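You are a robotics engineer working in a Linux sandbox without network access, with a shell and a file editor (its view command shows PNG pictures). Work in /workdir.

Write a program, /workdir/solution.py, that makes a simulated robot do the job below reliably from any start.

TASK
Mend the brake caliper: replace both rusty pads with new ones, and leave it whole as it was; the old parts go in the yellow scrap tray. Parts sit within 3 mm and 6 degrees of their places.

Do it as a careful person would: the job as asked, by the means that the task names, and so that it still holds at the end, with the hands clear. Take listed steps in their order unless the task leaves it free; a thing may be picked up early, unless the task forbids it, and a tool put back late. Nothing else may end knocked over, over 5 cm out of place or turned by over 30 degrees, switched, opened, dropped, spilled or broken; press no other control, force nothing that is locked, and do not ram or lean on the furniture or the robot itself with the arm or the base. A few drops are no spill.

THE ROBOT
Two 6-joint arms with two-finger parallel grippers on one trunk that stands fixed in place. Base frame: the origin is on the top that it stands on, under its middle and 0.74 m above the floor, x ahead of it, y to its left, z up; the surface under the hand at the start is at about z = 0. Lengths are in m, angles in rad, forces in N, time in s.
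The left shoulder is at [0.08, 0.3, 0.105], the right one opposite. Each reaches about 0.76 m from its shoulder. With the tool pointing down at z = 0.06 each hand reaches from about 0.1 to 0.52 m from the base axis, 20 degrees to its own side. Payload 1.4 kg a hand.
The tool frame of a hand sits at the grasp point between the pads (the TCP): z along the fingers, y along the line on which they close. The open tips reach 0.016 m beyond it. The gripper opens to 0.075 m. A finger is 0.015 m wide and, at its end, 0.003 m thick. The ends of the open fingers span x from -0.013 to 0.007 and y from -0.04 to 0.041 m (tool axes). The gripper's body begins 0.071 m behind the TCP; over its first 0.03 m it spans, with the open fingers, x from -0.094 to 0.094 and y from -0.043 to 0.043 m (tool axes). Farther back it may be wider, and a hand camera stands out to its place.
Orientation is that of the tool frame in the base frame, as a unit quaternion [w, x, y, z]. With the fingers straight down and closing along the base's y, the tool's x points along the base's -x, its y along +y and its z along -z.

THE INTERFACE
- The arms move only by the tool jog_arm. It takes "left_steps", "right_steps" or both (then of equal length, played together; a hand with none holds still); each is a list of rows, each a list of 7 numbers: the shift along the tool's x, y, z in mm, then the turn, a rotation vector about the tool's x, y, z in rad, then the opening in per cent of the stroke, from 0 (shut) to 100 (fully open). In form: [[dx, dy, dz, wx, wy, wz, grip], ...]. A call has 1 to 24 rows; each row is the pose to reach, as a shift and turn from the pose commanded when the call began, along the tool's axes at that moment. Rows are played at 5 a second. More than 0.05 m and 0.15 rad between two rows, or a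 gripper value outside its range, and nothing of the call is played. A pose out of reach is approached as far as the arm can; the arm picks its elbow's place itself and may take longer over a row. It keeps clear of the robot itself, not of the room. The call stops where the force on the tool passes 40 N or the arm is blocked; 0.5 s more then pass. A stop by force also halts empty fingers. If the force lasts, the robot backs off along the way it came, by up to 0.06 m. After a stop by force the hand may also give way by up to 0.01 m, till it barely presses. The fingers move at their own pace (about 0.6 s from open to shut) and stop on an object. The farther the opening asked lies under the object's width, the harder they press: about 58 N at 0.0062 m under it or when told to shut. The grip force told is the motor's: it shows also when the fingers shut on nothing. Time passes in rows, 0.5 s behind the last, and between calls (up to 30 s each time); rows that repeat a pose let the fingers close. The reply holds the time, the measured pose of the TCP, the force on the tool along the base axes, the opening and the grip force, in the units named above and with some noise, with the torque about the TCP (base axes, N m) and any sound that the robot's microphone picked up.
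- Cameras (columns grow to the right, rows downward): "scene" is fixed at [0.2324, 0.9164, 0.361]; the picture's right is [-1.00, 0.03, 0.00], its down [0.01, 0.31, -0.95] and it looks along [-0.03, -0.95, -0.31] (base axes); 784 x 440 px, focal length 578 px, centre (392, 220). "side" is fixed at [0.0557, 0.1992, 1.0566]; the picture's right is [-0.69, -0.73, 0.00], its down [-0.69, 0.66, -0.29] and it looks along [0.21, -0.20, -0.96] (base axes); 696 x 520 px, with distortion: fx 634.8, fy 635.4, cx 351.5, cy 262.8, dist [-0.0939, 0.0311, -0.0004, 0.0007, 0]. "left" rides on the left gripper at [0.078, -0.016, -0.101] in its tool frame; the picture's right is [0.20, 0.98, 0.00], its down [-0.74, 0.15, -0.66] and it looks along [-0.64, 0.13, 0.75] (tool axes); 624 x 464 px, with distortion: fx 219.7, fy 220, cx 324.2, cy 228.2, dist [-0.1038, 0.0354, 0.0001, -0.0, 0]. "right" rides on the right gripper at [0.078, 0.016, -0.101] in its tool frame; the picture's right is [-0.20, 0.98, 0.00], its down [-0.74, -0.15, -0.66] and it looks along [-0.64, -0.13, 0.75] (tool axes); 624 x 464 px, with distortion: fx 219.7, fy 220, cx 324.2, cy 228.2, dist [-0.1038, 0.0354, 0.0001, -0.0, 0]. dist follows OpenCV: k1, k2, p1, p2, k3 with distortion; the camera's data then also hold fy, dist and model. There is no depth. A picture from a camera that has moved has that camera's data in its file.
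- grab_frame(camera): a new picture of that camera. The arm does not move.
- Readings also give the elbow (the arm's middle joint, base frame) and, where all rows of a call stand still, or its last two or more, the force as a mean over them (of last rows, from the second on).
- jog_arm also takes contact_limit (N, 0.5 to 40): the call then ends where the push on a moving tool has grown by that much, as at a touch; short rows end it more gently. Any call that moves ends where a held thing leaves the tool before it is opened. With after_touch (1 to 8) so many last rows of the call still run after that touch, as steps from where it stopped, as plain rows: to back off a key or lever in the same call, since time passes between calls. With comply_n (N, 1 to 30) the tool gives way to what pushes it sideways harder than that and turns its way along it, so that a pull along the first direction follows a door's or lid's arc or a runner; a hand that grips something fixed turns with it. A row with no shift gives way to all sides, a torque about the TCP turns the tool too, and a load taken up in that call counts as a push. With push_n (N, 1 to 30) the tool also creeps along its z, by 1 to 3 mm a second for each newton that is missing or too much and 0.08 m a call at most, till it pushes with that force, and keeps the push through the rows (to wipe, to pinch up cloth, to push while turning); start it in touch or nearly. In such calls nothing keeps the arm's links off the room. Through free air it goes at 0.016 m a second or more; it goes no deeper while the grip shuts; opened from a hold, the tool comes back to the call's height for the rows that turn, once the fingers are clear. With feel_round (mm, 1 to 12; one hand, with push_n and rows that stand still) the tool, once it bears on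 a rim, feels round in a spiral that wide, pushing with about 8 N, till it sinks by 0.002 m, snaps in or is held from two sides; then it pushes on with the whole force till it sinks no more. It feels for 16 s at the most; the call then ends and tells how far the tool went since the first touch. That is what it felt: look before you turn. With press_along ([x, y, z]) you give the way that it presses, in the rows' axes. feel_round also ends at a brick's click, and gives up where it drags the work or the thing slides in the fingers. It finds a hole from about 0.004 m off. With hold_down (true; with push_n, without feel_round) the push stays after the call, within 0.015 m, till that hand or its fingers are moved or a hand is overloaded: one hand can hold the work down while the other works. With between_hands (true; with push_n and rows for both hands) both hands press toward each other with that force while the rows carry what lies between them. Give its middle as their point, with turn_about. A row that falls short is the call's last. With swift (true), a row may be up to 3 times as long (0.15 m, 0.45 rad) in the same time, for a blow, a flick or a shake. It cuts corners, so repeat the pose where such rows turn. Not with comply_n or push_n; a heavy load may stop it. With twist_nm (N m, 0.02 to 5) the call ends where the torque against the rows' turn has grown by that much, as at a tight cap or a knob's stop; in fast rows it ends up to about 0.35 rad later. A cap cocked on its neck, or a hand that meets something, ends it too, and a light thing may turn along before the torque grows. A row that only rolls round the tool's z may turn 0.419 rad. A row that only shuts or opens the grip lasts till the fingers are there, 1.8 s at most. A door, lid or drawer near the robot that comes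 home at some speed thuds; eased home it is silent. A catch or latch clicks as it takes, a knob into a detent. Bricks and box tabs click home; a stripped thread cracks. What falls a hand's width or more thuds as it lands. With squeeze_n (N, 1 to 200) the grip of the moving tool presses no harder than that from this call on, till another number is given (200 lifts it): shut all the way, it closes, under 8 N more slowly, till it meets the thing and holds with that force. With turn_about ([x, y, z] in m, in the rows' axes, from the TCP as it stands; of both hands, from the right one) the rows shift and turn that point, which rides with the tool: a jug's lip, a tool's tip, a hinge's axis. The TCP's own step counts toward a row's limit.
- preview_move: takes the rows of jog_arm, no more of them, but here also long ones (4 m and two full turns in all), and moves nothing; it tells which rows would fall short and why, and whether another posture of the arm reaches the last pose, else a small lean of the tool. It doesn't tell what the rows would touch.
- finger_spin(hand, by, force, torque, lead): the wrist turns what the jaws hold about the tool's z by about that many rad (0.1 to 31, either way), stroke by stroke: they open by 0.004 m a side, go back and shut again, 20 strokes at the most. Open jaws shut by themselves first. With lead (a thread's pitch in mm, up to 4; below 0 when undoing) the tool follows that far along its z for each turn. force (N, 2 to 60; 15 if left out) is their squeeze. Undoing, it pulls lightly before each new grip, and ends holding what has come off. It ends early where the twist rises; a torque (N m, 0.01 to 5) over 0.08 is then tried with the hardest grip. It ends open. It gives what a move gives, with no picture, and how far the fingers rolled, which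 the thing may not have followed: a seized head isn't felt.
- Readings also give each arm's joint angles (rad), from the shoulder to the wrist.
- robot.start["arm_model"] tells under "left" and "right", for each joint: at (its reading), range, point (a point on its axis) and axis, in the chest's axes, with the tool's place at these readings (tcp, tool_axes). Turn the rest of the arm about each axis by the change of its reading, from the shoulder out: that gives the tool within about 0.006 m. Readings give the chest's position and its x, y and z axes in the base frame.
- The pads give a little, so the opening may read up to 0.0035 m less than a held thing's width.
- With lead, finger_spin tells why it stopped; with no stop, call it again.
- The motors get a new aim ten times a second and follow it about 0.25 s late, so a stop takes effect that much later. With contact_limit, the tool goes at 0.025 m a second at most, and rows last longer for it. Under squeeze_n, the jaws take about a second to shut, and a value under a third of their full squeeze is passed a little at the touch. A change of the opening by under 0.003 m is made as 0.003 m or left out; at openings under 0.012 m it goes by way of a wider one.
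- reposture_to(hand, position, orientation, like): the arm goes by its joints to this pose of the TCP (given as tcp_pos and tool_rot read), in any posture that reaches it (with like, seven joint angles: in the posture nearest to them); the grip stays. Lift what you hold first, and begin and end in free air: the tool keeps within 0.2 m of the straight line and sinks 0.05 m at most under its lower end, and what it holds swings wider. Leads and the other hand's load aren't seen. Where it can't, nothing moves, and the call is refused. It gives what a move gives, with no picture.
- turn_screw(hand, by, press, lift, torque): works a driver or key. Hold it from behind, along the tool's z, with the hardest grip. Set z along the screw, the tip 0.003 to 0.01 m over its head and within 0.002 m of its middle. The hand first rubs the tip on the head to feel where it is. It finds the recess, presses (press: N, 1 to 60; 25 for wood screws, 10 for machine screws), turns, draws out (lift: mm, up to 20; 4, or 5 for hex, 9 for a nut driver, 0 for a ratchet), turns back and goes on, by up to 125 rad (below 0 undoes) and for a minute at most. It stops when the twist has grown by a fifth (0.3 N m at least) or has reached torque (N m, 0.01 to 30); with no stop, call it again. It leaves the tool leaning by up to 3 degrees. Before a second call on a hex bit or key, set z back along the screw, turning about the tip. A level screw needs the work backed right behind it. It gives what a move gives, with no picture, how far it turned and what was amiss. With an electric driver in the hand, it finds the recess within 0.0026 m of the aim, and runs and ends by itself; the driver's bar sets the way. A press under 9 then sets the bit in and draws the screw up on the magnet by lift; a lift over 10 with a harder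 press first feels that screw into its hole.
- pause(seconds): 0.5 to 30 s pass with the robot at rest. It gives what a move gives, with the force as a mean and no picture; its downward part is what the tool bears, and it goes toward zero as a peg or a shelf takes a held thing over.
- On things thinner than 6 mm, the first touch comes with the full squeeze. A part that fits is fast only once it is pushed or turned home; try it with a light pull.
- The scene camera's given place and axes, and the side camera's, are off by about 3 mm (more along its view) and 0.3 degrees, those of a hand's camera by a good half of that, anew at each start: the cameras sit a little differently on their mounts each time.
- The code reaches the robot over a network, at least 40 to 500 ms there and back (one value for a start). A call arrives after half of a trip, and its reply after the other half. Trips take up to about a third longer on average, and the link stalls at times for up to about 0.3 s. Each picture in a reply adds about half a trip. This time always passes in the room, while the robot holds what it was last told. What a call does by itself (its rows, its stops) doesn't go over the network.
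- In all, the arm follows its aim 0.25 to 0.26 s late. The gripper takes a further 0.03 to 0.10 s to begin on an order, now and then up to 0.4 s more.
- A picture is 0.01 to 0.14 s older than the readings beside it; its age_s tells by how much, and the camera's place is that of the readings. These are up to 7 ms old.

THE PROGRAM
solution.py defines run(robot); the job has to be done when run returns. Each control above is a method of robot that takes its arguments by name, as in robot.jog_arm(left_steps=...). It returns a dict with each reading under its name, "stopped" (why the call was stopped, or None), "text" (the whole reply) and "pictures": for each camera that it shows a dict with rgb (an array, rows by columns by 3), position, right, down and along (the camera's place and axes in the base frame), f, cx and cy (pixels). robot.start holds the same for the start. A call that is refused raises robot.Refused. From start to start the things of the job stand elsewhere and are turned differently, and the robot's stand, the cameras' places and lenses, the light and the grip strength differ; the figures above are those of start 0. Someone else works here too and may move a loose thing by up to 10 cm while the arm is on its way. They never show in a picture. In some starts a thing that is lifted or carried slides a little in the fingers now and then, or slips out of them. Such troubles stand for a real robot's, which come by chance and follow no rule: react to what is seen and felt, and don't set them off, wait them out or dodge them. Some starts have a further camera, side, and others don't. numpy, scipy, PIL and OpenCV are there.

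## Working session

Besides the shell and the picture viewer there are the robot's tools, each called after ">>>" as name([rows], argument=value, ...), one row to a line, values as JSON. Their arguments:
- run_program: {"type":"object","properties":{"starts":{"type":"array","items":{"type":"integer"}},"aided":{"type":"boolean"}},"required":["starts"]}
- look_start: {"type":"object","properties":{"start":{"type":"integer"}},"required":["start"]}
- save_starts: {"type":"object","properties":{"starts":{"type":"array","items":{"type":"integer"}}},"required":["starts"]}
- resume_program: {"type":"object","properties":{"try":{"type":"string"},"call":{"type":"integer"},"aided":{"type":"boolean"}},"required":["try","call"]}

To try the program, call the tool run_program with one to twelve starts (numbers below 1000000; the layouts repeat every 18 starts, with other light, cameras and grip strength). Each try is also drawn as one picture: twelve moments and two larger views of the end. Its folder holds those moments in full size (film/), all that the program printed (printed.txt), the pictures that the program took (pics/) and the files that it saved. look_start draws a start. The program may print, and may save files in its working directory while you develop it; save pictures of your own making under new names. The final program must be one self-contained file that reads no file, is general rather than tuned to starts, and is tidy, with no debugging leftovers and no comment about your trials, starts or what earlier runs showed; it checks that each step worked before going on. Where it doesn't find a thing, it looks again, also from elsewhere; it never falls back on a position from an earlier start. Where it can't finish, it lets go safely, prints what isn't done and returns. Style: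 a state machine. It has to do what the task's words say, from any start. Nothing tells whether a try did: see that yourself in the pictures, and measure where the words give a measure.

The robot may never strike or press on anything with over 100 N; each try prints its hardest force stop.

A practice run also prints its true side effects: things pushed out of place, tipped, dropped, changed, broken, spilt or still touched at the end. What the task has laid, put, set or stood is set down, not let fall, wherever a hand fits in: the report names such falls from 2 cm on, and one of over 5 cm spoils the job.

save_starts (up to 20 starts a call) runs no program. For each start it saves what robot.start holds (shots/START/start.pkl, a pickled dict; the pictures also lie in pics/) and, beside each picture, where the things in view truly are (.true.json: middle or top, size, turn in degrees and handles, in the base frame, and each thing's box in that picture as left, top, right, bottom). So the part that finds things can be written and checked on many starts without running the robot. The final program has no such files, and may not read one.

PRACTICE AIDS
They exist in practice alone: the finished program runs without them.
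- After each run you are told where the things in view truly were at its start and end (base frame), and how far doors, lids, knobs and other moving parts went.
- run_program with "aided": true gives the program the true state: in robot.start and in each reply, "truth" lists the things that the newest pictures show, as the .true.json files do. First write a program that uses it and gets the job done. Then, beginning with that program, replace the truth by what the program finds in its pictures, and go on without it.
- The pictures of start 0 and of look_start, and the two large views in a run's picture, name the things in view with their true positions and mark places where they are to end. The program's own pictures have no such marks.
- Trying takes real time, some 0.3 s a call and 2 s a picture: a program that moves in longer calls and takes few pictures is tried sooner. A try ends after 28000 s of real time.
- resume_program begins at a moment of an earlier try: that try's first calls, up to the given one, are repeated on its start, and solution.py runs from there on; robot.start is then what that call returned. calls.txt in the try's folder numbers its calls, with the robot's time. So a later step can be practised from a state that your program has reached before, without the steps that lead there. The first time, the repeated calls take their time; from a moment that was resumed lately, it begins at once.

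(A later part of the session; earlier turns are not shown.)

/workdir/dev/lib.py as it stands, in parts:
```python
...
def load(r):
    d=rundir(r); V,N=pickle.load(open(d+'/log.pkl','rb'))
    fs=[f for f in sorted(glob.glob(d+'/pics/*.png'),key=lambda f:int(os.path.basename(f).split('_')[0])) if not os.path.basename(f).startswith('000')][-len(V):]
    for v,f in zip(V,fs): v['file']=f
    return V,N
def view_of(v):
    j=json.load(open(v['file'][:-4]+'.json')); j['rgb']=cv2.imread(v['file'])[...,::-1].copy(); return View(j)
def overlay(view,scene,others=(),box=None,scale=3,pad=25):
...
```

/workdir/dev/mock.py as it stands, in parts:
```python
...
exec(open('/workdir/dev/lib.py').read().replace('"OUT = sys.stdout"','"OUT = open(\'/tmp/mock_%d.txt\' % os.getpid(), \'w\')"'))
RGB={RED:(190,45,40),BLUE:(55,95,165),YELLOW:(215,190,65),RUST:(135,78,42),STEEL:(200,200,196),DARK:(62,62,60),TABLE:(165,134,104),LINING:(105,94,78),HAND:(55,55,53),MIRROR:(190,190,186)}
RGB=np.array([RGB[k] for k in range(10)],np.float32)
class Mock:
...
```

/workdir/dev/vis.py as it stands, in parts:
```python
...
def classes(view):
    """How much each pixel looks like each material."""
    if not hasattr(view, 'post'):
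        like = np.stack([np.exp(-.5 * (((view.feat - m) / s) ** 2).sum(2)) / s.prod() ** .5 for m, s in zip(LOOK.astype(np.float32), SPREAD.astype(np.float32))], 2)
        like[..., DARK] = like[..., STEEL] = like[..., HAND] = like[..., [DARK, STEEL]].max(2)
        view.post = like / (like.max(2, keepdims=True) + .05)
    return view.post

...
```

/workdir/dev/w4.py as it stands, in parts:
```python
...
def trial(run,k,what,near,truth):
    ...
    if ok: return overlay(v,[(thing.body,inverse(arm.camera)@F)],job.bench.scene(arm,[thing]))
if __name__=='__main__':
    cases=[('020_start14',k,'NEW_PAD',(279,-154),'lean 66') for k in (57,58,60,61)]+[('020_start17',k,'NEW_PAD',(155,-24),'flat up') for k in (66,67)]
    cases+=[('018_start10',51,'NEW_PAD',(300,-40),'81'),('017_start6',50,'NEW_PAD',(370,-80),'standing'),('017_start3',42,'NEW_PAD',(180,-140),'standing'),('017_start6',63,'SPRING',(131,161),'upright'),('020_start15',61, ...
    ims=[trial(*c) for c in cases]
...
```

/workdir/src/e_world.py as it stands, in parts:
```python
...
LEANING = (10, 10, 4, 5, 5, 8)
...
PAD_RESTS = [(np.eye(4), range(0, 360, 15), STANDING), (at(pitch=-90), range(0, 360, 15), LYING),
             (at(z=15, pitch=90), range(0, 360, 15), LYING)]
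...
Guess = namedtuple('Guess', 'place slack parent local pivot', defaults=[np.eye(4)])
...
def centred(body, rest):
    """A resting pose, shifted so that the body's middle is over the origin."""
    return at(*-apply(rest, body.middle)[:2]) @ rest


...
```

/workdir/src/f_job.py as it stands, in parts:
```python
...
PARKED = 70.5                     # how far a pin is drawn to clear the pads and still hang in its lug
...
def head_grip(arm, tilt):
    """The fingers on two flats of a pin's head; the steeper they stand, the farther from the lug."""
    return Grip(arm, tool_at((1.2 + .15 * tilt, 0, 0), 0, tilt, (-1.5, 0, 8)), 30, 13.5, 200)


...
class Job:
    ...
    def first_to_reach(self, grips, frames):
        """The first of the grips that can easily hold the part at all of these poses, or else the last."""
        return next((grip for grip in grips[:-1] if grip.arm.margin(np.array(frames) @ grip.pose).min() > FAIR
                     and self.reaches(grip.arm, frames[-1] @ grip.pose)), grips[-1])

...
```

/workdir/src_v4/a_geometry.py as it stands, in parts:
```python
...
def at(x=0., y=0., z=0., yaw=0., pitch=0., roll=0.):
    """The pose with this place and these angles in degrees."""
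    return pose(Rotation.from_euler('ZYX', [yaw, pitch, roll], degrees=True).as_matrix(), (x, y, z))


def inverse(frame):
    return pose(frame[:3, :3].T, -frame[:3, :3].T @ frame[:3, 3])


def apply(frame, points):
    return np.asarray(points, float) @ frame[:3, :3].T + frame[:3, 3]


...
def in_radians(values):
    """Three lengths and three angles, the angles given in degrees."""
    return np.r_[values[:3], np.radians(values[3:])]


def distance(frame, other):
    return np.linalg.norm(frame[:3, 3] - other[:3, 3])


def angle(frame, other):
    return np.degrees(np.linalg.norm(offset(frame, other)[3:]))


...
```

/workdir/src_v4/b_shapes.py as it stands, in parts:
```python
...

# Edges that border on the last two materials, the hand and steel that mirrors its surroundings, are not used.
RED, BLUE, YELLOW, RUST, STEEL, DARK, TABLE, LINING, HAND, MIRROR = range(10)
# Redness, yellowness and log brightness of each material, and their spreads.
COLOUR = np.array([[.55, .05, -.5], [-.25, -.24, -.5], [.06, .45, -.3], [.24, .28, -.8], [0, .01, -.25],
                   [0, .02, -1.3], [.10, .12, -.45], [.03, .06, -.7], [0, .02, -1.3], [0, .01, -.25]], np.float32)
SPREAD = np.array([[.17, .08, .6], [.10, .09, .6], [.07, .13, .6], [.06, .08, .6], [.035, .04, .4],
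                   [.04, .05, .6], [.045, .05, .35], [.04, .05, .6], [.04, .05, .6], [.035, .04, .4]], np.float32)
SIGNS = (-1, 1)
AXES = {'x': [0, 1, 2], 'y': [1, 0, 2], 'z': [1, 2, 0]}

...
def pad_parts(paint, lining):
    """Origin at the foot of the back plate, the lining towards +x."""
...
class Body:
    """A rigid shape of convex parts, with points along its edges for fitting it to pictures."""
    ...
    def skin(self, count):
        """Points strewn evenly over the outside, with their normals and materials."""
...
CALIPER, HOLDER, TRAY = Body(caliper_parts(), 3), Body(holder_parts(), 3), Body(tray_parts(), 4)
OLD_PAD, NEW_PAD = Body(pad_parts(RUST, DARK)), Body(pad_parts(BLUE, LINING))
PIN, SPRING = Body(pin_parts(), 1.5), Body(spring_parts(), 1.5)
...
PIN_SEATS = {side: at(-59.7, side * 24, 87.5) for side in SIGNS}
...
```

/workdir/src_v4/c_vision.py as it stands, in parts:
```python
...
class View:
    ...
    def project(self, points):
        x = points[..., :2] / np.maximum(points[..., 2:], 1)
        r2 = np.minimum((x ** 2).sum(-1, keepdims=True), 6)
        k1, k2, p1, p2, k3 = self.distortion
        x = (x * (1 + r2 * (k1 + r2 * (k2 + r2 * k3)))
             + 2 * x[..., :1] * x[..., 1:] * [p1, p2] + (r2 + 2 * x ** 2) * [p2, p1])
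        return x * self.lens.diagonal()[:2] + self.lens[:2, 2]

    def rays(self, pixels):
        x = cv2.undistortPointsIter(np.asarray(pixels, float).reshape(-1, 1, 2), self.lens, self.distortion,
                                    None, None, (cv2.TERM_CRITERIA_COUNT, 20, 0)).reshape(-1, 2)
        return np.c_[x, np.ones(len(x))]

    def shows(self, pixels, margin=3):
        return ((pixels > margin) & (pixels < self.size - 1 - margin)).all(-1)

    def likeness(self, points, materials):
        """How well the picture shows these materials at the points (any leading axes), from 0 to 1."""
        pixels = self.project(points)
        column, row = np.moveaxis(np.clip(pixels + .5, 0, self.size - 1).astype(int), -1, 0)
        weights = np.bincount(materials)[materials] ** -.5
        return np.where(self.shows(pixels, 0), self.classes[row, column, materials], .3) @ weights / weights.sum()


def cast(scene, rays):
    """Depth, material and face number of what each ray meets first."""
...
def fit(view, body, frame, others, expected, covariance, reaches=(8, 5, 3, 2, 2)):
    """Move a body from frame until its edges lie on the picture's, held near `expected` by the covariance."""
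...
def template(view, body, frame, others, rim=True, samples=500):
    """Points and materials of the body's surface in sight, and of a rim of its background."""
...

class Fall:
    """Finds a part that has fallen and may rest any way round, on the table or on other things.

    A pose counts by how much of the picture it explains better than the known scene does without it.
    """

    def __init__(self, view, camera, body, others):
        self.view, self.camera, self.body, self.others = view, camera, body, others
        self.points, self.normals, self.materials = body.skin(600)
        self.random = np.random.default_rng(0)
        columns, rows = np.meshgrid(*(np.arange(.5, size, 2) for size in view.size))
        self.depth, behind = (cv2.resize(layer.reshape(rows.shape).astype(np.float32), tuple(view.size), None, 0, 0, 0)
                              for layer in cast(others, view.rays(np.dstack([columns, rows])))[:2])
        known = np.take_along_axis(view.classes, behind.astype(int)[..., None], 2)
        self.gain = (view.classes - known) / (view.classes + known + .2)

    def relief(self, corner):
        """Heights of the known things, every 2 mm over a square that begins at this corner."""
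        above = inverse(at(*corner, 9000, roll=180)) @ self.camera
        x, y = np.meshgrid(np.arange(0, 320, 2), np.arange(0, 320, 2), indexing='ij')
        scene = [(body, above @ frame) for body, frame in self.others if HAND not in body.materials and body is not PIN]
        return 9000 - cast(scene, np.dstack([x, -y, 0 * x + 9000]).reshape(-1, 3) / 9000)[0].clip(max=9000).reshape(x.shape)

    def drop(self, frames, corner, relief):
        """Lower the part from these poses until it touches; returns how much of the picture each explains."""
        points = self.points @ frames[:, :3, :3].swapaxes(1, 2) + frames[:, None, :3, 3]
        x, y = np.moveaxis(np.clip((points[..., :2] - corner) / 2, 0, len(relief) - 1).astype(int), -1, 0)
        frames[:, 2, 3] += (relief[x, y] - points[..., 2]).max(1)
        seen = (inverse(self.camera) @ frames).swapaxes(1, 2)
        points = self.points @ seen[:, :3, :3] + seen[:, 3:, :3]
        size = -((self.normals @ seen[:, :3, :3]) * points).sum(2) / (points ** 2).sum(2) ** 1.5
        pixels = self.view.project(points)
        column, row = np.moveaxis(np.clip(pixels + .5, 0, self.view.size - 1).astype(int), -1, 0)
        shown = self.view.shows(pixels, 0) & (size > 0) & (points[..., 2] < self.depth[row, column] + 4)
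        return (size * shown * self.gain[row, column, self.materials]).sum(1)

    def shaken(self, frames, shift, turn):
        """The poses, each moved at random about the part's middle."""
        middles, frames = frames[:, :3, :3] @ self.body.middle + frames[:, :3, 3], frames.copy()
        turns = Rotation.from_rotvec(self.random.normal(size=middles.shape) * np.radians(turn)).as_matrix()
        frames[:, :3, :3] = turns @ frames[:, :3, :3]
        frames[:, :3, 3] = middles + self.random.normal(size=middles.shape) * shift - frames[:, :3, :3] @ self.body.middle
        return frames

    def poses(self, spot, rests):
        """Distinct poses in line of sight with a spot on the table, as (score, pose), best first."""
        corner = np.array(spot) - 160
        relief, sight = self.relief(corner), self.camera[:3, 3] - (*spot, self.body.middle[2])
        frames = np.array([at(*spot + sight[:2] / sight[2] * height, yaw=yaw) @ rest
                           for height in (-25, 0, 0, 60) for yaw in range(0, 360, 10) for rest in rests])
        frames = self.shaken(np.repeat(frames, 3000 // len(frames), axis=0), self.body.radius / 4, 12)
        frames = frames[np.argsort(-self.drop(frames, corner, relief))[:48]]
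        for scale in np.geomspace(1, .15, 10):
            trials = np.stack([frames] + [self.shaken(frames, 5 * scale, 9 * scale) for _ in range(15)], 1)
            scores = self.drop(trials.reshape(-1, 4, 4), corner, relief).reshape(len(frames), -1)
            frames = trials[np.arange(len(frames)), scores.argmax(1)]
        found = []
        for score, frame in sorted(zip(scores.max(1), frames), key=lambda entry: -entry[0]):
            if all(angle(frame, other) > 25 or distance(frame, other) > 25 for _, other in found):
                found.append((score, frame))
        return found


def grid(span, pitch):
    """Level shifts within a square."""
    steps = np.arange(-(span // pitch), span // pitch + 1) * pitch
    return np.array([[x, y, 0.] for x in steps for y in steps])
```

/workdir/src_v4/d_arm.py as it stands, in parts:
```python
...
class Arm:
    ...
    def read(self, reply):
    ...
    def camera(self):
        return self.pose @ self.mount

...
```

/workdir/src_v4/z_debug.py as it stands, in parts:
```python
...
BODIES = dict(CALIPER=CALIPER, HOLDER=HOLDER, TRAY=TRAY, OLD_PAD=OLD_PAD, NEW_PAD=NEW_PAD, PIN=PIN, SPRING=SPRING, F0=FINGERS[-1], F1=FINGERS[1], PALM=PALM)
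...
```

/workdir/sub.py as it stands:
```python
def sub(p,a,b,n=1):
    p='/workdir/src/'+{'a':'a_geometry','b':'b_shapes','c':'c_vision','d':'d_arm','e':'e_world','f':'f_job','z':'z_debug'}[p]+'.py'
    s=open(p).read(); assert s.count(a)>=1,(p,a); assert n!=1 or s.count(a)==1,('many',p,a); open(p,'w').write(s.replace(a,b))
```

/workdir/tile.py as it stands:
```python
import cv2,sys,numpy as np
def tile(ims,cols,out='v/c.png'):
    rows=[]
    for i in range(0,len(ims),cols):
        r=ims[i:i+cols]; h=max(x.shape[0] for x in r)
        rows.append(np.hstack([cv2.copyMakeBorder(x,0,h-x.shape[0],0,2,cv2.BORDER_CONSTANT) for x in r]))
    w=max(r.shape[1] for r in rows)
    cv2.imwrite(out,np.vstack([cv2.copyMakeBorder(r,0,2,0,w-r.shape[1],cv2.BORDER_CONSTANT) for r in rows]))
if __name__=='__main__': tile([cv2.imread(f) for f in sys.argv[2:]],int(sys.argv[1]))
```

View /workdir/v/c.png

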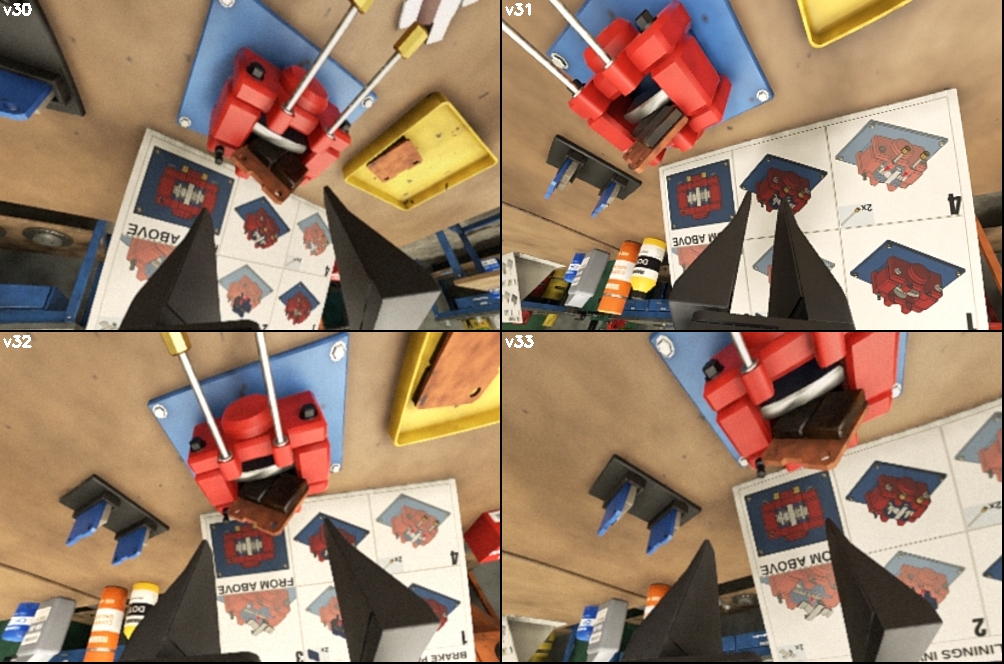

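```bash
cd /workdir && python - <<'E'
s=open('src/c_vision.py').read()
a=s.index('class Fall:'); b=s.index('def grid(')
new='''class Fall:
    """Finds a part that has fallen and may rest any way round, on the table or on other things.

    Its poses are in the base frame. Each counts by how much better it explains the picture than the known scene does.
    """

    def __init__(self, view, camera, body, others):
        self.view, self.camera, self.body = view, camera, body
        self.points, self.normals, self.materials = body.skin(600)
        self.random = np.random.default_rng(0)
        columns, rows = np.meshgrid(*(np.arange(.5, size, 2) for size in view.size))
        self.depth, behind = (cv2.resize(layer.reshape(rows.shape).astype(np.float32), tuple(view.size), None, 0, 0, 0)
                              for layer in cast(others, view.rays(np.dstack([columns, rows])))[:2])
        known = np.take_along_axis(view.classes, behind.astype(int)[..., None], 2)
        self.gain = (view.classes - known) / (view.classes + known + .2)
        above = inverse(at(z=9000, roll=180)) @ camera
        x, y = np.mgrid[0:600:2, -500:500:2]
        supports = [(other, above @ frame) for other, frame in others if HAND not in other.materials]
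        drops = cast(supports, np.dstack([x, -y, 0 * x + 9000]).reshape(-1, 3) / 9000)[0]
        self.relief = 9000 - drops.clip(max=9000).reshape(x.shape)

    def ground(self, points):
        """Height of the known things under these points."""
        cells = np.clip((points[..., :2] + (1, 501)) / 2, 0, np.array(self.relief.shape) - 1).astype(int)
        return self.relief[cells[..., 0], cells[..., 1]]

    def in_line(self, spot):
        """The places on the way from a spot on the table to the camera where the part would find support."""
        start = np.array([*spot, self.body.middle[2]])
        sight = self.camera[:3, 3] - start
        line = start + np.arange(5 - start[2], 130 - start[2], 4)[:, None] * sight / sight[2]
        return line[line[:, 2] < self.ground(line[:, None] + grid(12, 4)).max(1) + self.body.middle[2] + 8, :2]

    def drop(self, frames):
        """Lower the part from these poses until it touches; returns how much of the picture each explains."""
        points = self.points @ frames[:, :3, :3].swapaxes(1, 2) + frames[:, None, :3, 3]
        frames[:, 2, 3] += (self.ground(points) - points[..., 2]).max(1)
        seen = (inverse(self.camera) @ frames).swapaxes(1, 2)
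        points = self.points @ seen[:, :3, :3] + seen[:, 3:, :3]
        size = -((self.normals @ seen[:, :3, :3]) * points).sum(2) / (points ** 2).sum(2) ** 1.5
        pixels = self.view.project(points)
        column, row = np.moveaxis(np.clip(pixels + .5, 0, self.view.size - 1).astype(int), -1, 0)
        shown = self.view.shows(pixels, 0) & (size > 0) & (points[..., 2] < self.depth[row, column] + 4)
        return (size * shown * self.gain[row, column, self.materials]).sum(1)

    def shaken(self, frames, shift, turn):
        """The poses, each moved at random about the part's middle."""
        frames = frames @ at(*self.body.middle)
        turns, shifts = self.random.normal(size=(2, len(frames), 3))
        frames[:, :3, :3] = Rotation.from_rotvec(turns * np.radians(turn)).as_matrix() @ frames[:, :3, :3]
        frames[:, :3, 3] += shifts * shift
        return frames @ at(*-self.body.middle)

    def poses(self, places, rests):
        """Distinct poses near these places that explain some of the picture, best first."""
        frames = self.random.choice([at(yaw=yaw) @ rest for yaw in range(0, 360, 10) for rest in rests], 2500)
        frames[:, :2, 3] += self.random.choice(places, len(frames))
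        frames = np.vstack([self.shaken(frames, self.body.radius / 5, turn) for turn in (10, 35)])
        frames = frames[np.argsort(-self.drop(frames))[:64]]
        for scale in np.geomspace(1, .15, 10):
            trials = np.stack([frames] + [self.shaken(frames, 5 * scale, 9 * scale) for _ in range(15)], 1)
            scores = self.drop(trials.reshape(-1, 4, 4)).reshape(len(frames), -1)
            frames = trials[np.arange(len(frames)), scores.argmax(1)]
        found = []
        for score, frame in sorted(zip(scores.max(1), frames), key=lambda entry: -entry[0]):
            if score > 0 and all(angle(frame, other) > 25 or distance(frame, other) > 25 for other in found):
                found.append(frame)
        return found


'''
open('src/c_vision.py','w').write(s[:a]+new+s[b:])
E
cat > /tmp/p9.py <<'E'
import sys; sys.path.insert(0,'/workdir')
from sub import sub
sub('e','''        if thing.body in (OLD_PAD, NEW_PAD, SPRING) and spots:
''','''        if thing.body in (OLD_PAD, NEW_PAD, SPRING):
''')
sub('e','''            guesses += [Guess('table', LEANING, None, frame, inverse(frame) @ at(*apply(frame, whole.middle)))
                        for spot in spots[:2] for score, frame in fall.poses(spot, rests)[:5] if score > 0]
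''','''            guesses += [Guess('fallen', LEANING, None, frame, inverse(frame) @ at(*apply(frame, whole.middle)))
                        for places in [[near]] + [fall.in_line(spot) for spot in spots[:2]]
                        for frame in fall.poses(places, rests)[:6]]
''')
sub('f','''        others = sorted(itertools.product((190, 330), range(-340, 461, 160)), key=lambda p: np.hypot(*(near - p)))
''','''        others = sorted(np.mgrid[190:331:140, -340:461:160].reshape(2, -1).T, key=lambda p: np.hypot(*(near - p)))
''')
sub('f','''            stroke = [self.caliper.pose @ PIN_SEATS[self.side] @ at(x=-drawn) for drawn in (0, PARKED + 18)]
            return [self.first_to_reach([head_grip(self.left, tilt) for tilt in (30, 22, 15)], stroke)], []
''','''            stroke = [self.caliper.pose @ PIN_SEATS[self.side] @ end for end in (at(), at(x=-PARKED - 12, pitch=-6))]
            return [self.first_to_reach([head_grip(self.left, tilt) for tilt in (30, 22, 15, 8)], stroke)], []
''')
E
python /tmp/p9.py && sh mk.sh && grep -n -B1 "^discover" runs/024_start9/out.txt | grep -E "#" | tail -8 | cut -c1-60; cat > dev/w5.py <<'E'
src=open('/workdir/dev/w4.py').read(); exec(src[:src.index("if __name__")])
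cases=[('024_start3',k,'OLD_PAD',(322,-47),'13,-2,91 t39') for k in (30,31,32,33)]+[('024_start14',21,'SPRING',(350,54),'t14')]
cases+=[('020_start14',k,'NEW_PAD',(279,-154),'lean 66') for k in (57,61)]+[('018_start10',51,'NEW_PAD',(300,-40),'81')]
ims=[trial(*c) for c in cases]
tile([i for i in ims if i is not None],4)
E
python dev/w5.py 2>&1 | grep -v "^discover" | awk '/guess/{ if (substr($4,2)+0<0.55 || substr($5,2)+0<50) next } {print}' | cut -c1-140
```

```text
380-  #72 n127 tray q0.68 n47 l-1.00 [-1.5 -0.9 -0.1 -0.0 0.
401-  #73 n130 holder q0.98 n496 l0.85 [0.9 0.2 -0.3 0.0 0.0
423-  #74 n134 tray q0.00 n0 l-1.00 [0.0 0.0 0.0 0.0 0.0 0.0
444-  #75 n137 holder q0.95 n432 l0.87 [-0.1 -0.7 0.0 0.0 -0
530-  #92 n165 caliper q0.68 n656 l0.82 [1.5 -0.0 0.0 0.1 0.
574-  #96 n172 holder q0.93 n267 l0.87 [-0.2 -0.2 -0.4 0.0 0
640-  #107 n186 tray q0.70 n66 l-1.00 [-0.6 -0.2 -0.1 -0.0 0
679-  #111 n192 tray q0.83 n43 l-1.00 [-3.5 -0.4 -0.0 0.1 0.
--- 024_start3 30 13,-2,91 t39
=> False 6.3 0.2 [347. -67. 111.] tilt 126 0.8 y 93
--- 024_start3 31 13,-2,91 t39
=> False 6.2 0.2 [321. -23. 131.] tilt 20 -0.14 y -67
--- 024_start3 32 13,-2,91 t39
=> False 6.9 0.2 [328. -51. 111.] tilt 39 -0.33 y 105
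--- 024_start3 33 13,-2,91 t39
=> False 5.9 0.2 [342. -67. 128.] tilt 129 0.49 y 111
--- 024_start14 21 t14
   guess fallen True q0.57 n197 l0.69 [340.  63. 106.] [-0.33 -0.05  0.94]
   guess fallen True q0.65 n217 l0.71 [339.  62. 105.] [0.21 0.06 0.98]
   guess fallen True q0.64 n165 l0.89 [353.  52.  90.] [-0.06  0.07  1.  ]
   guess fallen True q0.60 n199 l0.73 [339.  62. 105.] [-0.24 -0.07  0.97]
   guess fallen True q0.91 n192 l0.88 [349.  54.  91.] [0.29 0.02 0.96]
   guess fallen True q0.64 n219 l0.72 [337.  65. 110.] [0.26 0.19 0.95]
   guess fallen True q0.65 n210 l0.77 [338.  64. 108.] [-0.26 -0.17  0.95]
   guess fallen True q0.76 n152 l0.78 [349.  53.  91.] [ 0.24 -0.12  0.96]
   guess fallen True q0.56 n153 l0.80 [344.  64. 102.] [0.43 0.35 0.83]
  #21 n0 SPRING q0.90 n195 l0.87 [-1.1 0.3 -0.3 -2.0 3.1 -0.5] 
=> True 6.0 4.0 [349.  54.  91.] tilt 17 0.29 y 92
--- 020_start14 57 lean 66
   guess fallen True q0.76 n162 l0.82 [ 268. -150.   28.] [-0.59 -0.01  0.81]
   guess fallen True q0.64 n139 l0.87 [ 266. -152.   27.] [-0.96 -0.27 -0.  ]
   guess fallen True q0.86 n243 l0.77 [ 269. -150.   24.] [-0.87  0.15  0.47]
   guess fallen True q0.83 n269 l0.87 [ 271. -151.   23.] [-0.85 -0.18  0.5 ]
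   guess fallen True q0.60 n128 l0.81 [ 268. -151.   26.] [-0.95  0.04 -0.32]
   guess fallen True q0.59 n166 l0.83 [ 268. -150.   25.] [-0.68 -0.06 -0.73]
   guess fallen True q0.65 n141 l0.87 [ 266. -152.   28.] [-0.96 -0.27  0.01]
   guess fallen True q0.63 n155 l0.82 [ 265. -152.   29.] [-0.66 -0.1   0.74]
   guess fallen True q0.81 n264 l0.77 [ 268. -150.   27.] [-0.84  0.23  0.5 ]
   guess fallen True q0.64 n156 l0.80 [ 261. -155.   38.] [-0.44  0.17  0.88]
   guess fallen True q0.71 n147 l0.79 [ 269. -150.   23.] [-0.91  0.06 -0.4 ]
   guess fallen True q0.66 n221 l0.77 [ 262. -153.   34.] [-0.36  0.92 -0.16]
   guess fallen True q0.80 n261 l0.85 [ 269. -151.   26.] [-0.84 -0.16  0.51]
   guess fallen True q0.57 n107 l0.87 [ 263. -153.   33.] [-0.98 -0.18  0.09]
   guess fallen True q0.63 n152 l0.83 [ 261. -153.   36.] [-0.53  0.24  0.82]
   guess fallen True q0.85 n241 l0.77 [ 268. -150.   24.] [-0.92  0.16  0.35]
   guess fallen True q0.70 n171 l0.83 [ 266. -151.   31.] [-0.54 -0.07  0.84]
   guess fallen True q0.60 n128 l0.82 [ 267. -151.   26.] [-0.95  0.05 -0.31]
  #57 n1 NEW_PAD q0.83 n271 l0.88 [3.1 -1.7 -3.8 3.1 -4.3 5.2] 
=> True 7.7 4.0 [ 271. -151.   23.] tilt 60 -0.85 y 101
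--- 020_start14 61 lean 66
   guess fallen True q0.62 n124 l0.86 [ 270. -151.   21.] [-0.98 -0.02  0.18]
   guess fallen True q0.72 n150 l0.88 [ 271. -151.   20.] [-0.95 -0.01  0.3 ]
   guess fallen True q0.60 n134 l0.82 [ 271. -152.   21.] [-0.85  0.53 -0.01]
   guess fallen True q0.67 n137 l0.89 [ 270. -150.   20.] [-0.97 -0.    0.23]
   guess fallen True q0.56 n125 l0.77 [ 271. -153.   23.] [-0.83  0.55  0.04]
  #61 n2 NEW_PAD q0.73 n153 l0.88 [-1.1 2.4 -0.6 0.8 -1.7 -2.3] 
=> True 8.1 4.0 [ 271. -151.   20.] tilt 72 -0.95 y 106
--- 018_start10 51 81
   guess table False q0.61 n214 l0.68 [311. -29.   8.] [1.   0.02 0.  ]
   guess table False q0.66 n215 l0.63 [311. -30.   9.] [ 1.    0.02 -0.01]
   guess table False q0.70 n186 l0.32 [308. -31.   7.] [-1.    0.02  0.03]
   guess fallen True q0.75 n296 l0.68 [308. -33.  14.] [ 0.99 -0.03  0.16]
   guess fallen True q0.59 n164 l0.67 [304. -39.  24.] [ 0.92 -0.26  0.29]
   guess fallen True q0.72 n234 l0.68 [307. -34.  16.] [1.   0.01 0.06]
  #51 n3 NEW_PAD q0.75 n294 l0.68 [-0.1 0.4 0.1 1.0 -1.2 0.5] 
=> True 9.0 4.0 [308. -33.  14.] tilt 80 0.99 y -15
```

```bash
cd /workdir && cat > dev/w6.py <<'E'
exec(open('/workdir/dev/lib.py').read())
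V,N=load('024_start3'); ims=[]
for k in (30,31,32,33):
    v=view_of(V[k]); n=[n for n in N if n['view']==k and n['name']=='caliper'][-1]; cam=n['camera']
    others=[(BODIES[b],T) for b,T in n['others'] if b]+[(CALIPER,n['pose'])]; C=cam@n['pose']
    f=Fall(v,cam,OLD_PAD,others); best=None
    for roll in (-39,39):
        F=C@at(13,-2,91,yaw=182,roll=roll)@at(*-OLD_PAD.middle); G=F[None].copy(); s=f.drop(G)
        P=inverse(cam)@F; q=fit(v,OLD_PAD,P,others,P,np.diag(in_radians((6,6,6,6,6,6))**2),(6,4,3,2,2)); tm=template(v,OLD_PAD,q.pose,others,False)
        print(k,roll,'score',s*1e4,'dz',(G[0]-F)[2,3].round(),'q',q.quality,q.count,v.likeness(*tm))
        if best is None or q.quality>best.quality: best=q
    r=f.poses([C[:2,3]+(15,0)],[centred(OLD_PAD,x[0]) for x in PAD_RESTS]); print('   found',(f.drop(np.array(r[:4]))*1e4).round(1),[ (inverse(C)@x@at(*OLD_PAD.middle))[:3,3].round() for x in r[:4]])
    ims.append(overlay(v,[(OLD_PAD,best.pose)],others,scale=4)); 
    g=np.dstack([v.classes[...,RUST],v.classes[...,DARK],v.classes[...,RED]]); v.image=g[...,[2,0,1]]; ims.append(overlay(v,[(OLD_PAD,best.pose)],others,scale=4))
tile(ims,4)
E
python dev/w6.py
```

```text
30 -39 score [-0.69] dz 14.0 q 0.555045871559633 165 0.5151761527895685
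30 39 score [-3.27] dz 18.0 q 0.19576719576719576 61 0.3945380389656732
   found [12.  10.4  9.8  9.6] [array([ 25., -32., 128.]), array([ 24., -18., 115.]), array([ 14., -14., 110.]), array([ 25., -12., 104.])]
31 -39 score [0.52] dz 14.0 q 0.5979899497487438 153 0.5285968990553115
31 39 score [-1.51] dz 18.0 q 0.2971698113207547 103 0.39071198839104077
   found [4.7 3.1 2.7 2.6] [array([  8.,  13., 106.]), array([  5.,  25., 111.]), array([  6.,  19., 107.]), array([ 15.,  10., 117.])]
32 -39 score [0.86] dz 14.0 q 0.5060240963855421 164 0.4832298045615352
32 39 score [-1.13] dz 18.0 q 0.2511415525114155 66 0.4198962250665051
   found [12.2 12.1 11.9 11.9] [array([ 14.,  -1., 104.]), array([ 15.,  -3., 104.]), array([ 10.,   5., 102.]), array([  6.,   3., 109.])]
33 -39 score [-0.84] dz 14.0 q 0.558282208588957 181 0.5160978864428564
33 39 score [-2.06] dz 18.0 q 0.3148148148148148 75 0.4283365647150704
   found [15.5 14.3 13.8 13.7] [array([ 33.,  -9., 126.]), array([ 16.,  -9., 134.]), array([ 34., -10., 126.]), array([ 13.,  -5., 113.])]
```

View /workdir/v/c.png

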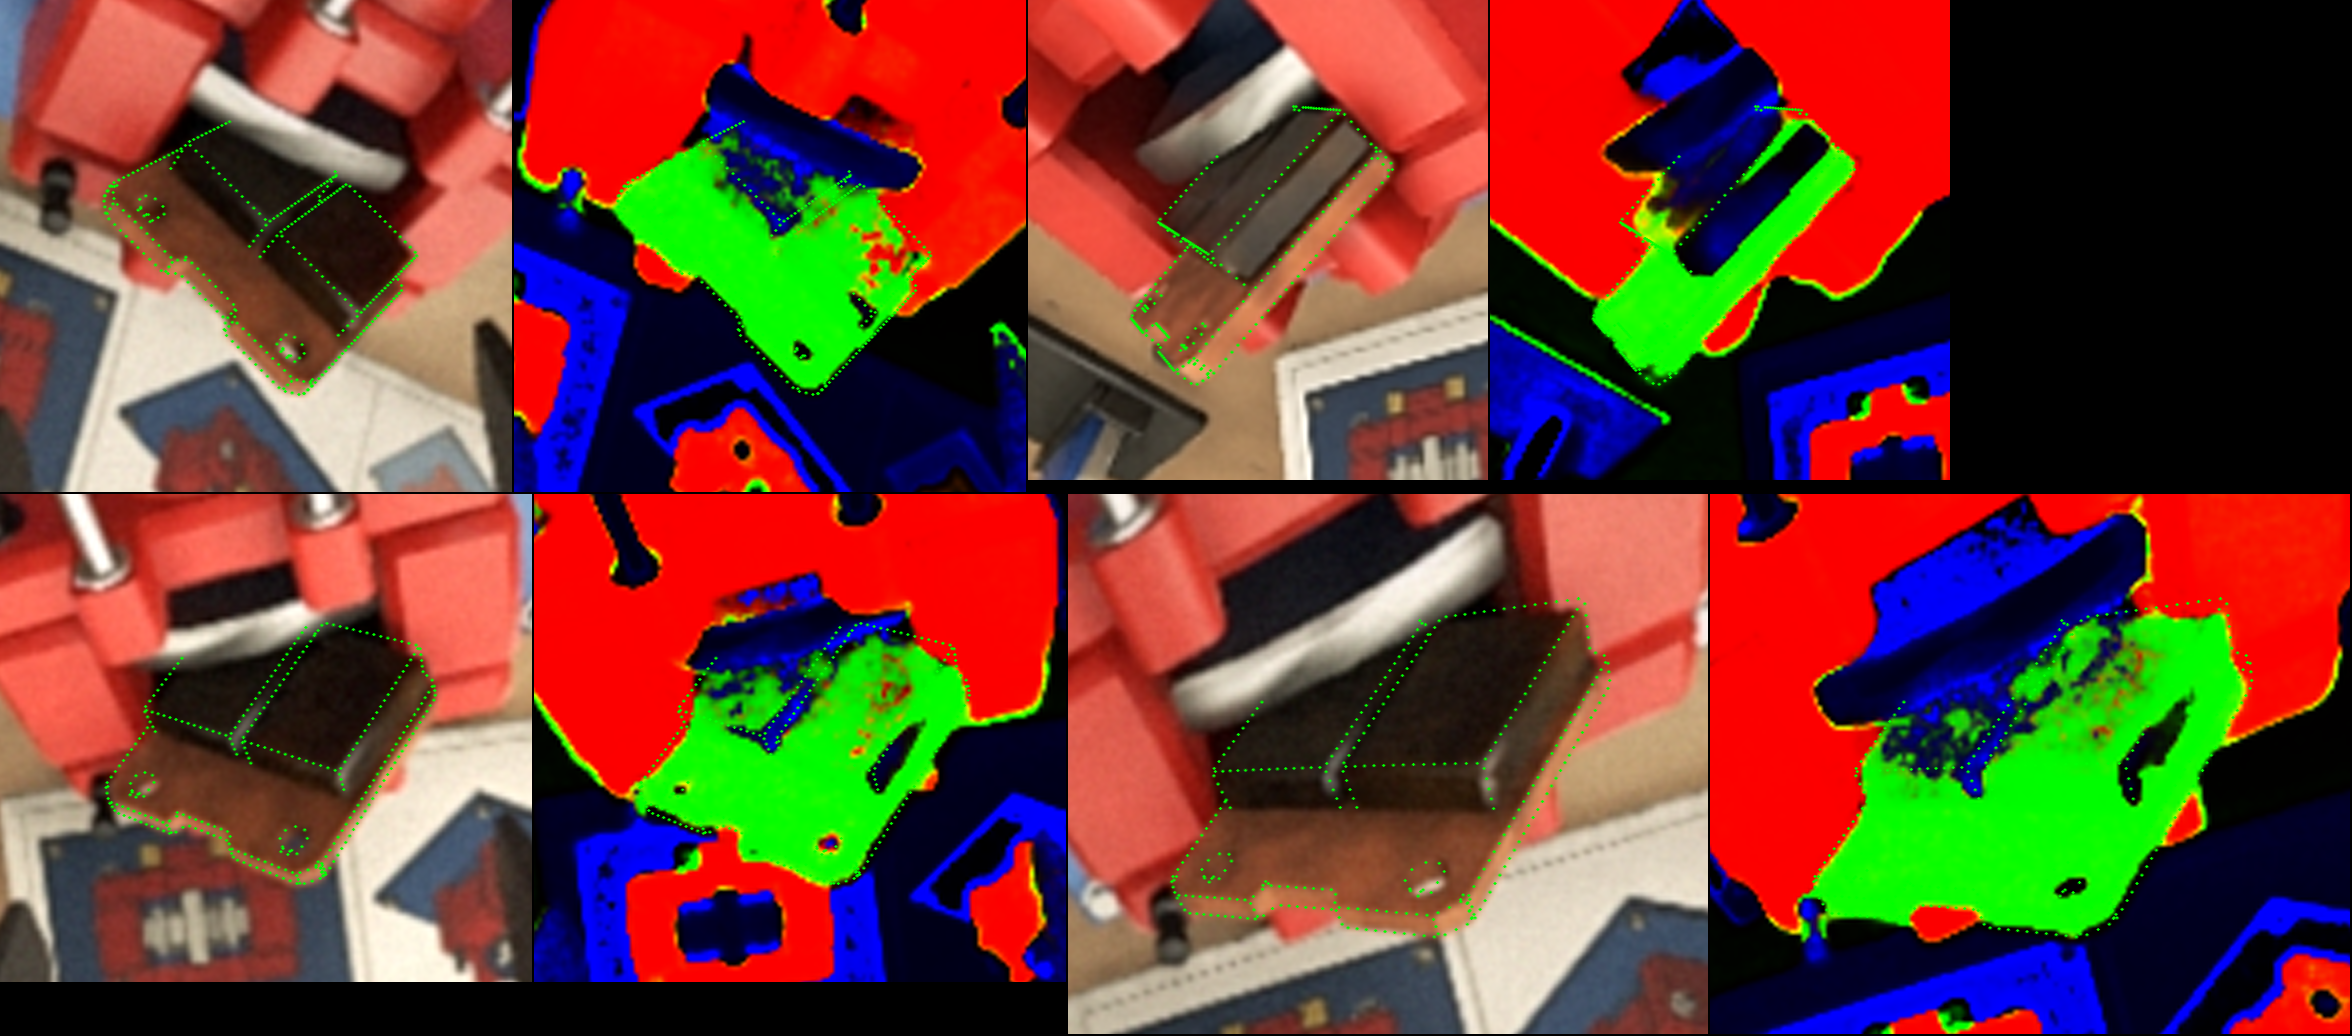

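```bash
cd /workdir && cat > dev/col.py <<'E'
exec(open('/workdir/dev/lib.py').read())
S={}
for d in sorted(glob.glob('runs/01[7-8]*')+glob.glob('runs/02[034]*')):
    try: V,N=load(os.path.basename(d))
    except Exception as e: continue
    R={}
    for n in N:
        if n['body'] in('OLD_PAD','NEW_PAD') and n['q']>.65:
            v=view_of(V[n['view']]); B=BODIES[n['body']]; t=template(v,B,n['pose'],[(BODIES[b],T) for b,T in n['others'] if b],False,1500)
            if not t: continue
            L=apply(inverse(n['pose']),t[0]); px=v.project(t[0]).round().astype(int); f=v.features[px[:,1].clip(0,463),px[:,0].clip(0,623)]
            lin=(L[:,0]>8)&(abs(L[:,1])>5); pl=(L[:,0]<5.1)&(abs(L[:,1])<31)&(L[:,2]<53)&(L[:,2]>3)&((L[:,0]<.1)|(L[:,2]>46))
            for nm,m in (('lin',lin),('plate',pl)):
                if m.sum()>25: R.setdefault((n['body'],nm),[]).append(np.median(f[m],0)); S.setdefault((n['body'],nm),[]).append(f[m][np.random.choice(m.sum(),25)])
    print(d[5:],' | '.join(f"{k[0][0]}{k[1][0]} {np.median(x,0)}" for k,x in sorted(R.items())))
for k,x in S.items(): x=np.vstack(x); print(k,len(x),np.percentile(x,[10,50,90],axis=0).T.round(2).tolist())
E
python dev/col.py 2>&1 | cut -c1-170
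```

```text
017_start1 Nl [ 0.03  0.06 -0.59] | Np [-0.09 -0.24 -0.59] | Ol [ 0.11  0.18 -1.64] | Op [ 0.21  0.15 -0.49]
017_start2 Nl [ 0.02  0.07 -0.47] | Np [-0.   -0.12 -0.98] | Ol [ 0.11  0.17 -1.6 ] | Op [ 0.2   0.15 -0.41]
017_start3 Nl [ 0.05  0.09 -0.43] | Np [ 0.04 -0.08 -1.12] | Ol [ 0.15  0.19 -1.43] | Op [ 0.22  0.19 -0.26]
017_start4 Nl [ 0.04  0.06 -0.66] | Np [-0.1  -0.24 -0.58] | Ol [ 0.13  0.15 -1.65] | Op [ 0.23  0.15 -0.42]
017_start5 Nl [ 0.04  0.08 -0.71] | Np [-0.11 -0.21 -0.64] | Ol [ 0.14  0.2  -1.55] | Op [ 0.22  0.18 -0.41]
017_start6 Nl [ 0.06  0.09 -0.47] | Np [-0.07 -0.2  -0.77] | Ol [ 0.15  0.2  -1.49] | Op [ 0.24  0.19 -0.37]
018_start10 Nl [ 0.04  0.07 -0.55] | Np [ 0.02 -0.15 -0.33] | Ol [ 0.13  0.16 -1.37] | Op [ 0.22  0.16 -0.37]
018_start11 Nl [ 0.02  0.06 -0.44] | Np [-0.07 -0.22 -0.87] | Ol [ 0.09  0.12 -1.47] | Op [ 0.21  0.14 -0.52]
018_start12 Nl [ 0.02  0.05 -0.63] | Np [-0.15 -0.24 -0.49] | Ol [ 0.1   0.09 -1.65] | Op [ 0.2   0.16 -0.48]
018_start13 Nl [ 0.04  0.09 -0.75] | Np [-0.1  -0.21 -0.89] | Ol [ 0.14  0.19 -1.8 ] | Op [ 0.23  0.19 -0.58]
018_start2 Nl [ 0.02  0.07 -0.52] | Np [-0.   -0.11 -0.97] | Ol [ 0.12  0.18 -1.62] | Op [ 0.19  0.17 -0.42]
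018_start6 Nl [ 0.06  0.09 -0.46] | Np [-0.04 -0.19 -0.78] | Ol [ 0.15  0.19 -1.43] | Op [ 0.24  0.18 -0.32]
018_start7 Nl [ 0.03  0.08 -0.58] | Np [-0.04 -0.16 -0.7 ] | Ol [ 0.12  0.19 -1.56] | Op [ 0.21  0.17 -0.46]
018_start9 
020_start10 Nl [ 0.04  0.07 -0.49] | Np [-0.08 -0.22 -0.48] | Ol [ 0.13  0.15 -1.47] | Op [ 0.23  0.17 -0.35]
020_start14 Nl [ 0.04  0.07 -0.56] | Np [-0.07 -0.16 -0.54] | Ol [ 0.12  0.16 -1.47] | Op [ 0.23  0.16 -0.51]
020_start15 Nl [ 0.02  0.05 -0.63] | Np [-0.08 -0.22 -0.51] | Ol [ 0.09  0.09 -1.45] | Op [ 0.21  0.14 -0.62]
020_start16 Nl [ 0.02  0.07 -0.56] | Np [-0.07 -0.2  -0.62] | Ol [ 0.12  0.18 -1.58] | Op [ 0.19  0.17 -0.2 ]
020_start17 Nl [ 0.02  0.06 -0.48] | Np [-0.05 -0.16 -0.56] | Ol [ 0.08  0.11 -1.55] | Op [ 0.19  0.15 -0.61]
020_start9 
023_start0 Nl [ 0.02  0.06 -0.44] | Np [-0.15 -0.17 -0.24]
023_start5 Nl [ 0.04  0.09 -0.69] | Np [-0.15 -0.18 -0.38]
024_start14 Ol [-0.04 -0.08 -1.14]
024_start17 Ol [ 0.06  0.11 -0.24] | Op [ 0.09  0.19 -0.92]
024_start3 Ol [ 0.11  0.12 -1.2 ] | Op [ 0.25  0.19 -0.62]
024_start9 Nl [ 0.03  0.07 -0.43] | Np [-0.02 -0.2  -0.47] | Ol [ 0.08  0.1  -1.51] | Op [ 0.22  0.17 -0.79]
('OLD_PAD', 'lin') 3725 [[0.03, 0.12, 0.24], [0.05, 0.14, 0.36], [-1.99, -1.48, -0.75]]
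('OLD_PAD', 'plate') 2150 [[0.16, 0.22, 0.25], [0.13, 0.17, 0.2], [-0.98, -0.55, -0.11]]
('NEW_PAD', 'lin') 15750 [[0.01, 0.03, 0.06], [0.04, 0.07, 0.1], [-0.99, -0.54, -0.27]]
('NEW_PAD', 'plate') 10875 [[-0.2, -0.07, 0.05], [-0.25, -0.18, -0.07], [-1.03, -0.56, -0.15]]
```

```bash
cd /workdir && cat > dev/refit.py <<'E'
exec(open('/workdir/dev/lib.py').read())
S={}
for d in sorted(glob.glob('runs/018*')+glob.glob('runs/02[04]*')):
    V,N=load(os.path.basename(d))
    for n in N:
        if n['body'] in sys.argv[1:] and n['q']>.3 and n['place'] not in('table','fallen') or n['body'] in sys.argv[1:] and n['body']!='OLD_PAD':
            v=view_of(V[n['view']]); B=BODIES[n['body']]; o=[(BODIES[b],T) for b,T in n['others'] if b]
            r=fit(v,B,n['pose'],o,n['pose'],np.diag(in_radians((2,2,2,2,2,2))**2),(4,3,2,2)); t=template(v,B,r.pose,o,False)
            S.setdefault((n['body'],n['place']),[]).append((r.quality,r.count,v.likeness(*t) if t else .5,distance(r.pose,n['pose'])))
for k,x in S.items(): print(k,len(x),np.percentile(x,[10,50,90],axis=0).T.round(2).tolist())
E
python dev/refit.py OLD_PAD HOLDER; cat > /tmp/p10.py <<'E'
import sys; sys.path.insert(0,'/workdir')
from sub import sub
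s=open('/workdir/src/b_shapes.py').read()
a=s.index('# Edges that border'); b=s.index('SIGNS = ')
open('/workdir/src/b_shapes.py','w').write(s[:a]+'''# Edges that border on the last two materials, the hand and steel that mirrors its surroundings, are not used.
RED, BLUE, YELLOW, RUST, STEEL, DARK, TABLE, LINING, WORN, HAND, MIRROR = range(11)
# For each material in this order: its redness, yellowness and log brightness, and their spreads.
COLOUR, SPREAD = np.array([
    [(.55, .05, -.5), (.17, .08, .6)], [(-.25, -.24, -.5), (.10, .09, .6)], [(.06, .45, -.3), (.07, .13, .6)],
    [(.24, .22, -.65), (.06, .08, .5)], [(0, .01, -.25), (.035, .04, .4)], [(0, .02, -1.3), (.04, .05, .6)],
    [(.10, .12, -.45), (.045, .05, .35)], [(.03, .06, -.7), (.04, .05, .6)], [(.12, .16, -1.6), (.08, .11, .4)],
    [(0, .02, -1.3), (.04, .05, .6)], [(0, .01, -.25), (.035, .04, .4)]], np.float32).swapaxes(0, 1)
'''+s[b:])
sub('b','Body(pad_parts(RUST, DARK))','Body(pad_parts(RUST, WORN))')
sub('c','''        self.relief = 9000 - drops.clip(max=9000).reshape(x.shape)
''','''        self.relief = cv2.erode(9000 - drops.clip(max=9000).reshape(x.shape), np.ones((3, 3)))
''')
sub('c','''        """Height of the known things under these points."""''','''        """Height of the known things under these points, less their outermost 2 mm."""''')
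E
python /tmp/p10.py; sed -i 's/LINING:(105,94,78),/LINING:(105,94,78),WORN:(52,40,30),/; s/for k in range(10)\]/for k in range(11)]/' dev/mock.py; echo; python dev/refit.py OLD_PAD HOLDER; python dev/w6.py
```

```text
('HOLDER', 'table') 427 [[0.6, 0.69, 0.85], [163.0, 326.0, 396.4], [0.46, 0.66, 0.75], [0.1, 0.28, 0.64]]
('OLD_PAD', 'seated') 124 [[0.44, 0.55, 0.75], [60.3, 96.0, 150.0], [0.53, 0.61, 0.68], [0.15, 0.33, 0.62]]
('OLD_PAD', 'held') 130 [[0.38, 0.61, 0.72], [89.9, 140.0, 167.0], [0.39, 0.5, 0.56], [0.07, 0.19, 0.47]]
('OLD_PAD', 'tray') 28 [[0.53, 0.58, 0.67], [150.0, 176.0, 197.0], [0.25, 0.63, 0.78], [0.03, 0.09, 0.2]]

('HOLDER', 'table') 427 [[0.6, 0.69, 0.85], [163.0, 326.0, 396.4], [0.43, 0.65, 0.74], [0.1, 0.28, 0.64]]
('OLD_PAD', 'seated') 124 [[0.46, 0.58, 0.74], [63.0, 98.0, 150.7], [0.63, 0.71, 0.84], [0.17, 0.32, 0.62]]
('OLD_PAD', 'held') 130 [[0.56, 0.75, 0.86], [125.9, 160.0, 193.1], [0.66, 0.81, 0.88], [0.11, 0.25, 0.68]]
('OLD_PAD', 'tray') 28 [[0.73, 0.79, 0.82], [184.9, 216.0, 229.0], [0.42, 0.7, 0.77], [0.04, 0.12, 0.29]]
30 -39 score [6.98] dz 13.0 q 0.6880733944954128 194 0.7978819774810572
30 39 score [3.32] dz 18.0 q 0.20418848167539266 64 0.5558252706341273
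   found [11.9 11.4 11.1 11. ] [array([ 3., -3., 95.]), array([  4.,  -3., 102.]), array([  4., -11., 114.]), array([  7.,  -8., 101.])]
31 -39 score [3.12] dz 13.0 q 0.6934673366834171 173 0.6905083891938658
31 39 score [0.51] dz 18.0 q 0.291497975708502 112 0.5439762742351921
   found [7.6 7.  6.1 5.2] [array([  9.,  13., 105.]), array([15., -4., 89.]), array([  7.,  26., 121.]), array([  5.,  20., 110.])]
32 -39 score [10.93] dz 11.0 q 0.5269461077844312 167 0.813503836119165
32 39 score [9.49] dz 4.0 q 0.23853211009174313 64 0.5740627080615992
   found [16.  14.7 14.6 14.2] [array([ -9.,   8., 115.]), array([17., -3., 87.]), array([  9.,   3., 102.]), array([  3.,   7., 112.])]
33 -39 score [16.09] dz 6.0 q 0.5950920245398773 189 0.8599235174110652
33 39 score [12.32] dz 2.0 q 0.3105590062111801 75 0.5980966149449913
   found [19.2 18.4 18.3 18.2] [array([  4.,   3., 113.]), array([12.,  0., 94.]), array([ 4., -1., 98.]), array([  3.,   3., 102.])]
```

```bash
cd /workdir && sed -i "s/if n\['body'\] in sys.argv\[1:\] and n\['q'\]>.3 and n\['place'\] not in('table','fallen') or n\['body'\] in sys.argv\[1:\] and n\['body'\]!='OLD_PAD':/if n['body'] in sys.argv[1:] and n['q']>.45 and (n['body']!='CALIPER' or n['view']%6==0):/; s/runs\/02\[04\]\*/runs\/02[03]*/" dev/refit.py && (python dev/refit.py NEW_PAD CALIPER > /tmp/a.txt & python dev/w5.py 2>&1 | grep -E "^---|^=>" > /tmp/b.txt; wait); cat /tmp/a.txt /tmp/b.txt; sed -i 's/\[(-.25, -.24, -.5), (.10, .09, .6)\]/[(-.17, -.21, -.5), (.12, .08, .6)]/' src/b_shapes.py; python dev/refit.py NEW_PAD CALIPER
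```

```text
('CALIPER', 'table') 148 [[0.62, 0.67, 0.77], [393.4, 521.0, 740.6], [0.78, 0.86, 0.9], [0.07, 0.23, 0.58]]
('NEW_PAD', 'holder') 86 [[0.64, 0.84, 0.91], [153.0, 193.5, 253.5], [0.77, 0.83, 0.9], [0.1, 0.24, 0.44]]
('NEW_PAD', 'held') 187 [[0.68, 0.81, 0.88], [124.0, 150.0, 207.0], [0.73, 0.83, 0.89], [0.07, 0.21, 0.61]]
('NEW_PAD', 'seated') 21 [[0.56, 0.9, 0.95], [169.0, 182.0, 198.0], [0.74, 0.8, 0.84], [0.2, 0.29, 0.41]]
('NEW_PAD', 'table') 274 [[0.59, 0.8, 0.93], [116.0, 208.5, 278.7], [0.53, 0.81, 0.87], [0.06, 0.24, 0.61]]
--- 024_start3 30 13,-2,91 t39
=> True 12.1 4.0 [329. -52.  89.] tilt 39 -0.01 y -89
--- 024_start3 31 13,-2,91 t39
=> True 11.4 4.0 [329. -57.  87.] tilt 39 -0.01 y -89
--- 024_start3 32 13,-2,91 t39
=> False 11.9 0.2 [322. -53. 111.] tilt 71 -0.94 y -20
--- 024_start3 33 13,-2,91 t39
=> True 10.7 4.0 [328. -52.  90.] tilt 38 -0.02 y -89
--- 024_start14 21 t14
=> True 8.0 4.0 [345.  57.  96.] tilt 14 0.24 y 91
--- 020_start14 57 lean 66
=> True 10.1 4.0 [ 271. -149.   23.] tilt 59 -0.85 y 109
--- 020_start14 61 lean 66
=> True 9.1 4.0 [ 271. -152.   20.] tilt 68 -0.93 y 106
--- 018_start10 51 81
=> True 11.2 4.0 [308. -33.  14.] tilt 80 0.99 y -15
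('CALIPER', 'table') 148 [[0.61, 0.67, 0.77], [393.7, 525.5, 743.6], [0.79, 0.87, 0.91], [0.07, 0.23, 0.58]]
('NEW_PAD', 'holder') 86 [[0.65, 0.84, 0.91], [152.5, 195.5, 255.5], [0.79, 0.85, 0.91], [0.11, 0.23, 0.44]]
('NEW_PAD', 'held') 187 [[0.68, 0.81, 0.89], [126.6, 151.0, 208.4], [0.78, 0.86, 0.92], [0.08, 0.21, 0.6]]
('NEW_PAD', 'seated') 21 [[0.57, 0.9, 0.95], [169.0, 183.0, 197.0], [0.78, 0.83, 0.88], [0.2, 0.3, 0.44]]
('NEW_PAD', 'table') 274 [[0.6, 0.81, 0.93], [118.0, 209.0, 279.1], [0.57, 0.82, 0.88], [0.06, 0.24, 0.59]]
```

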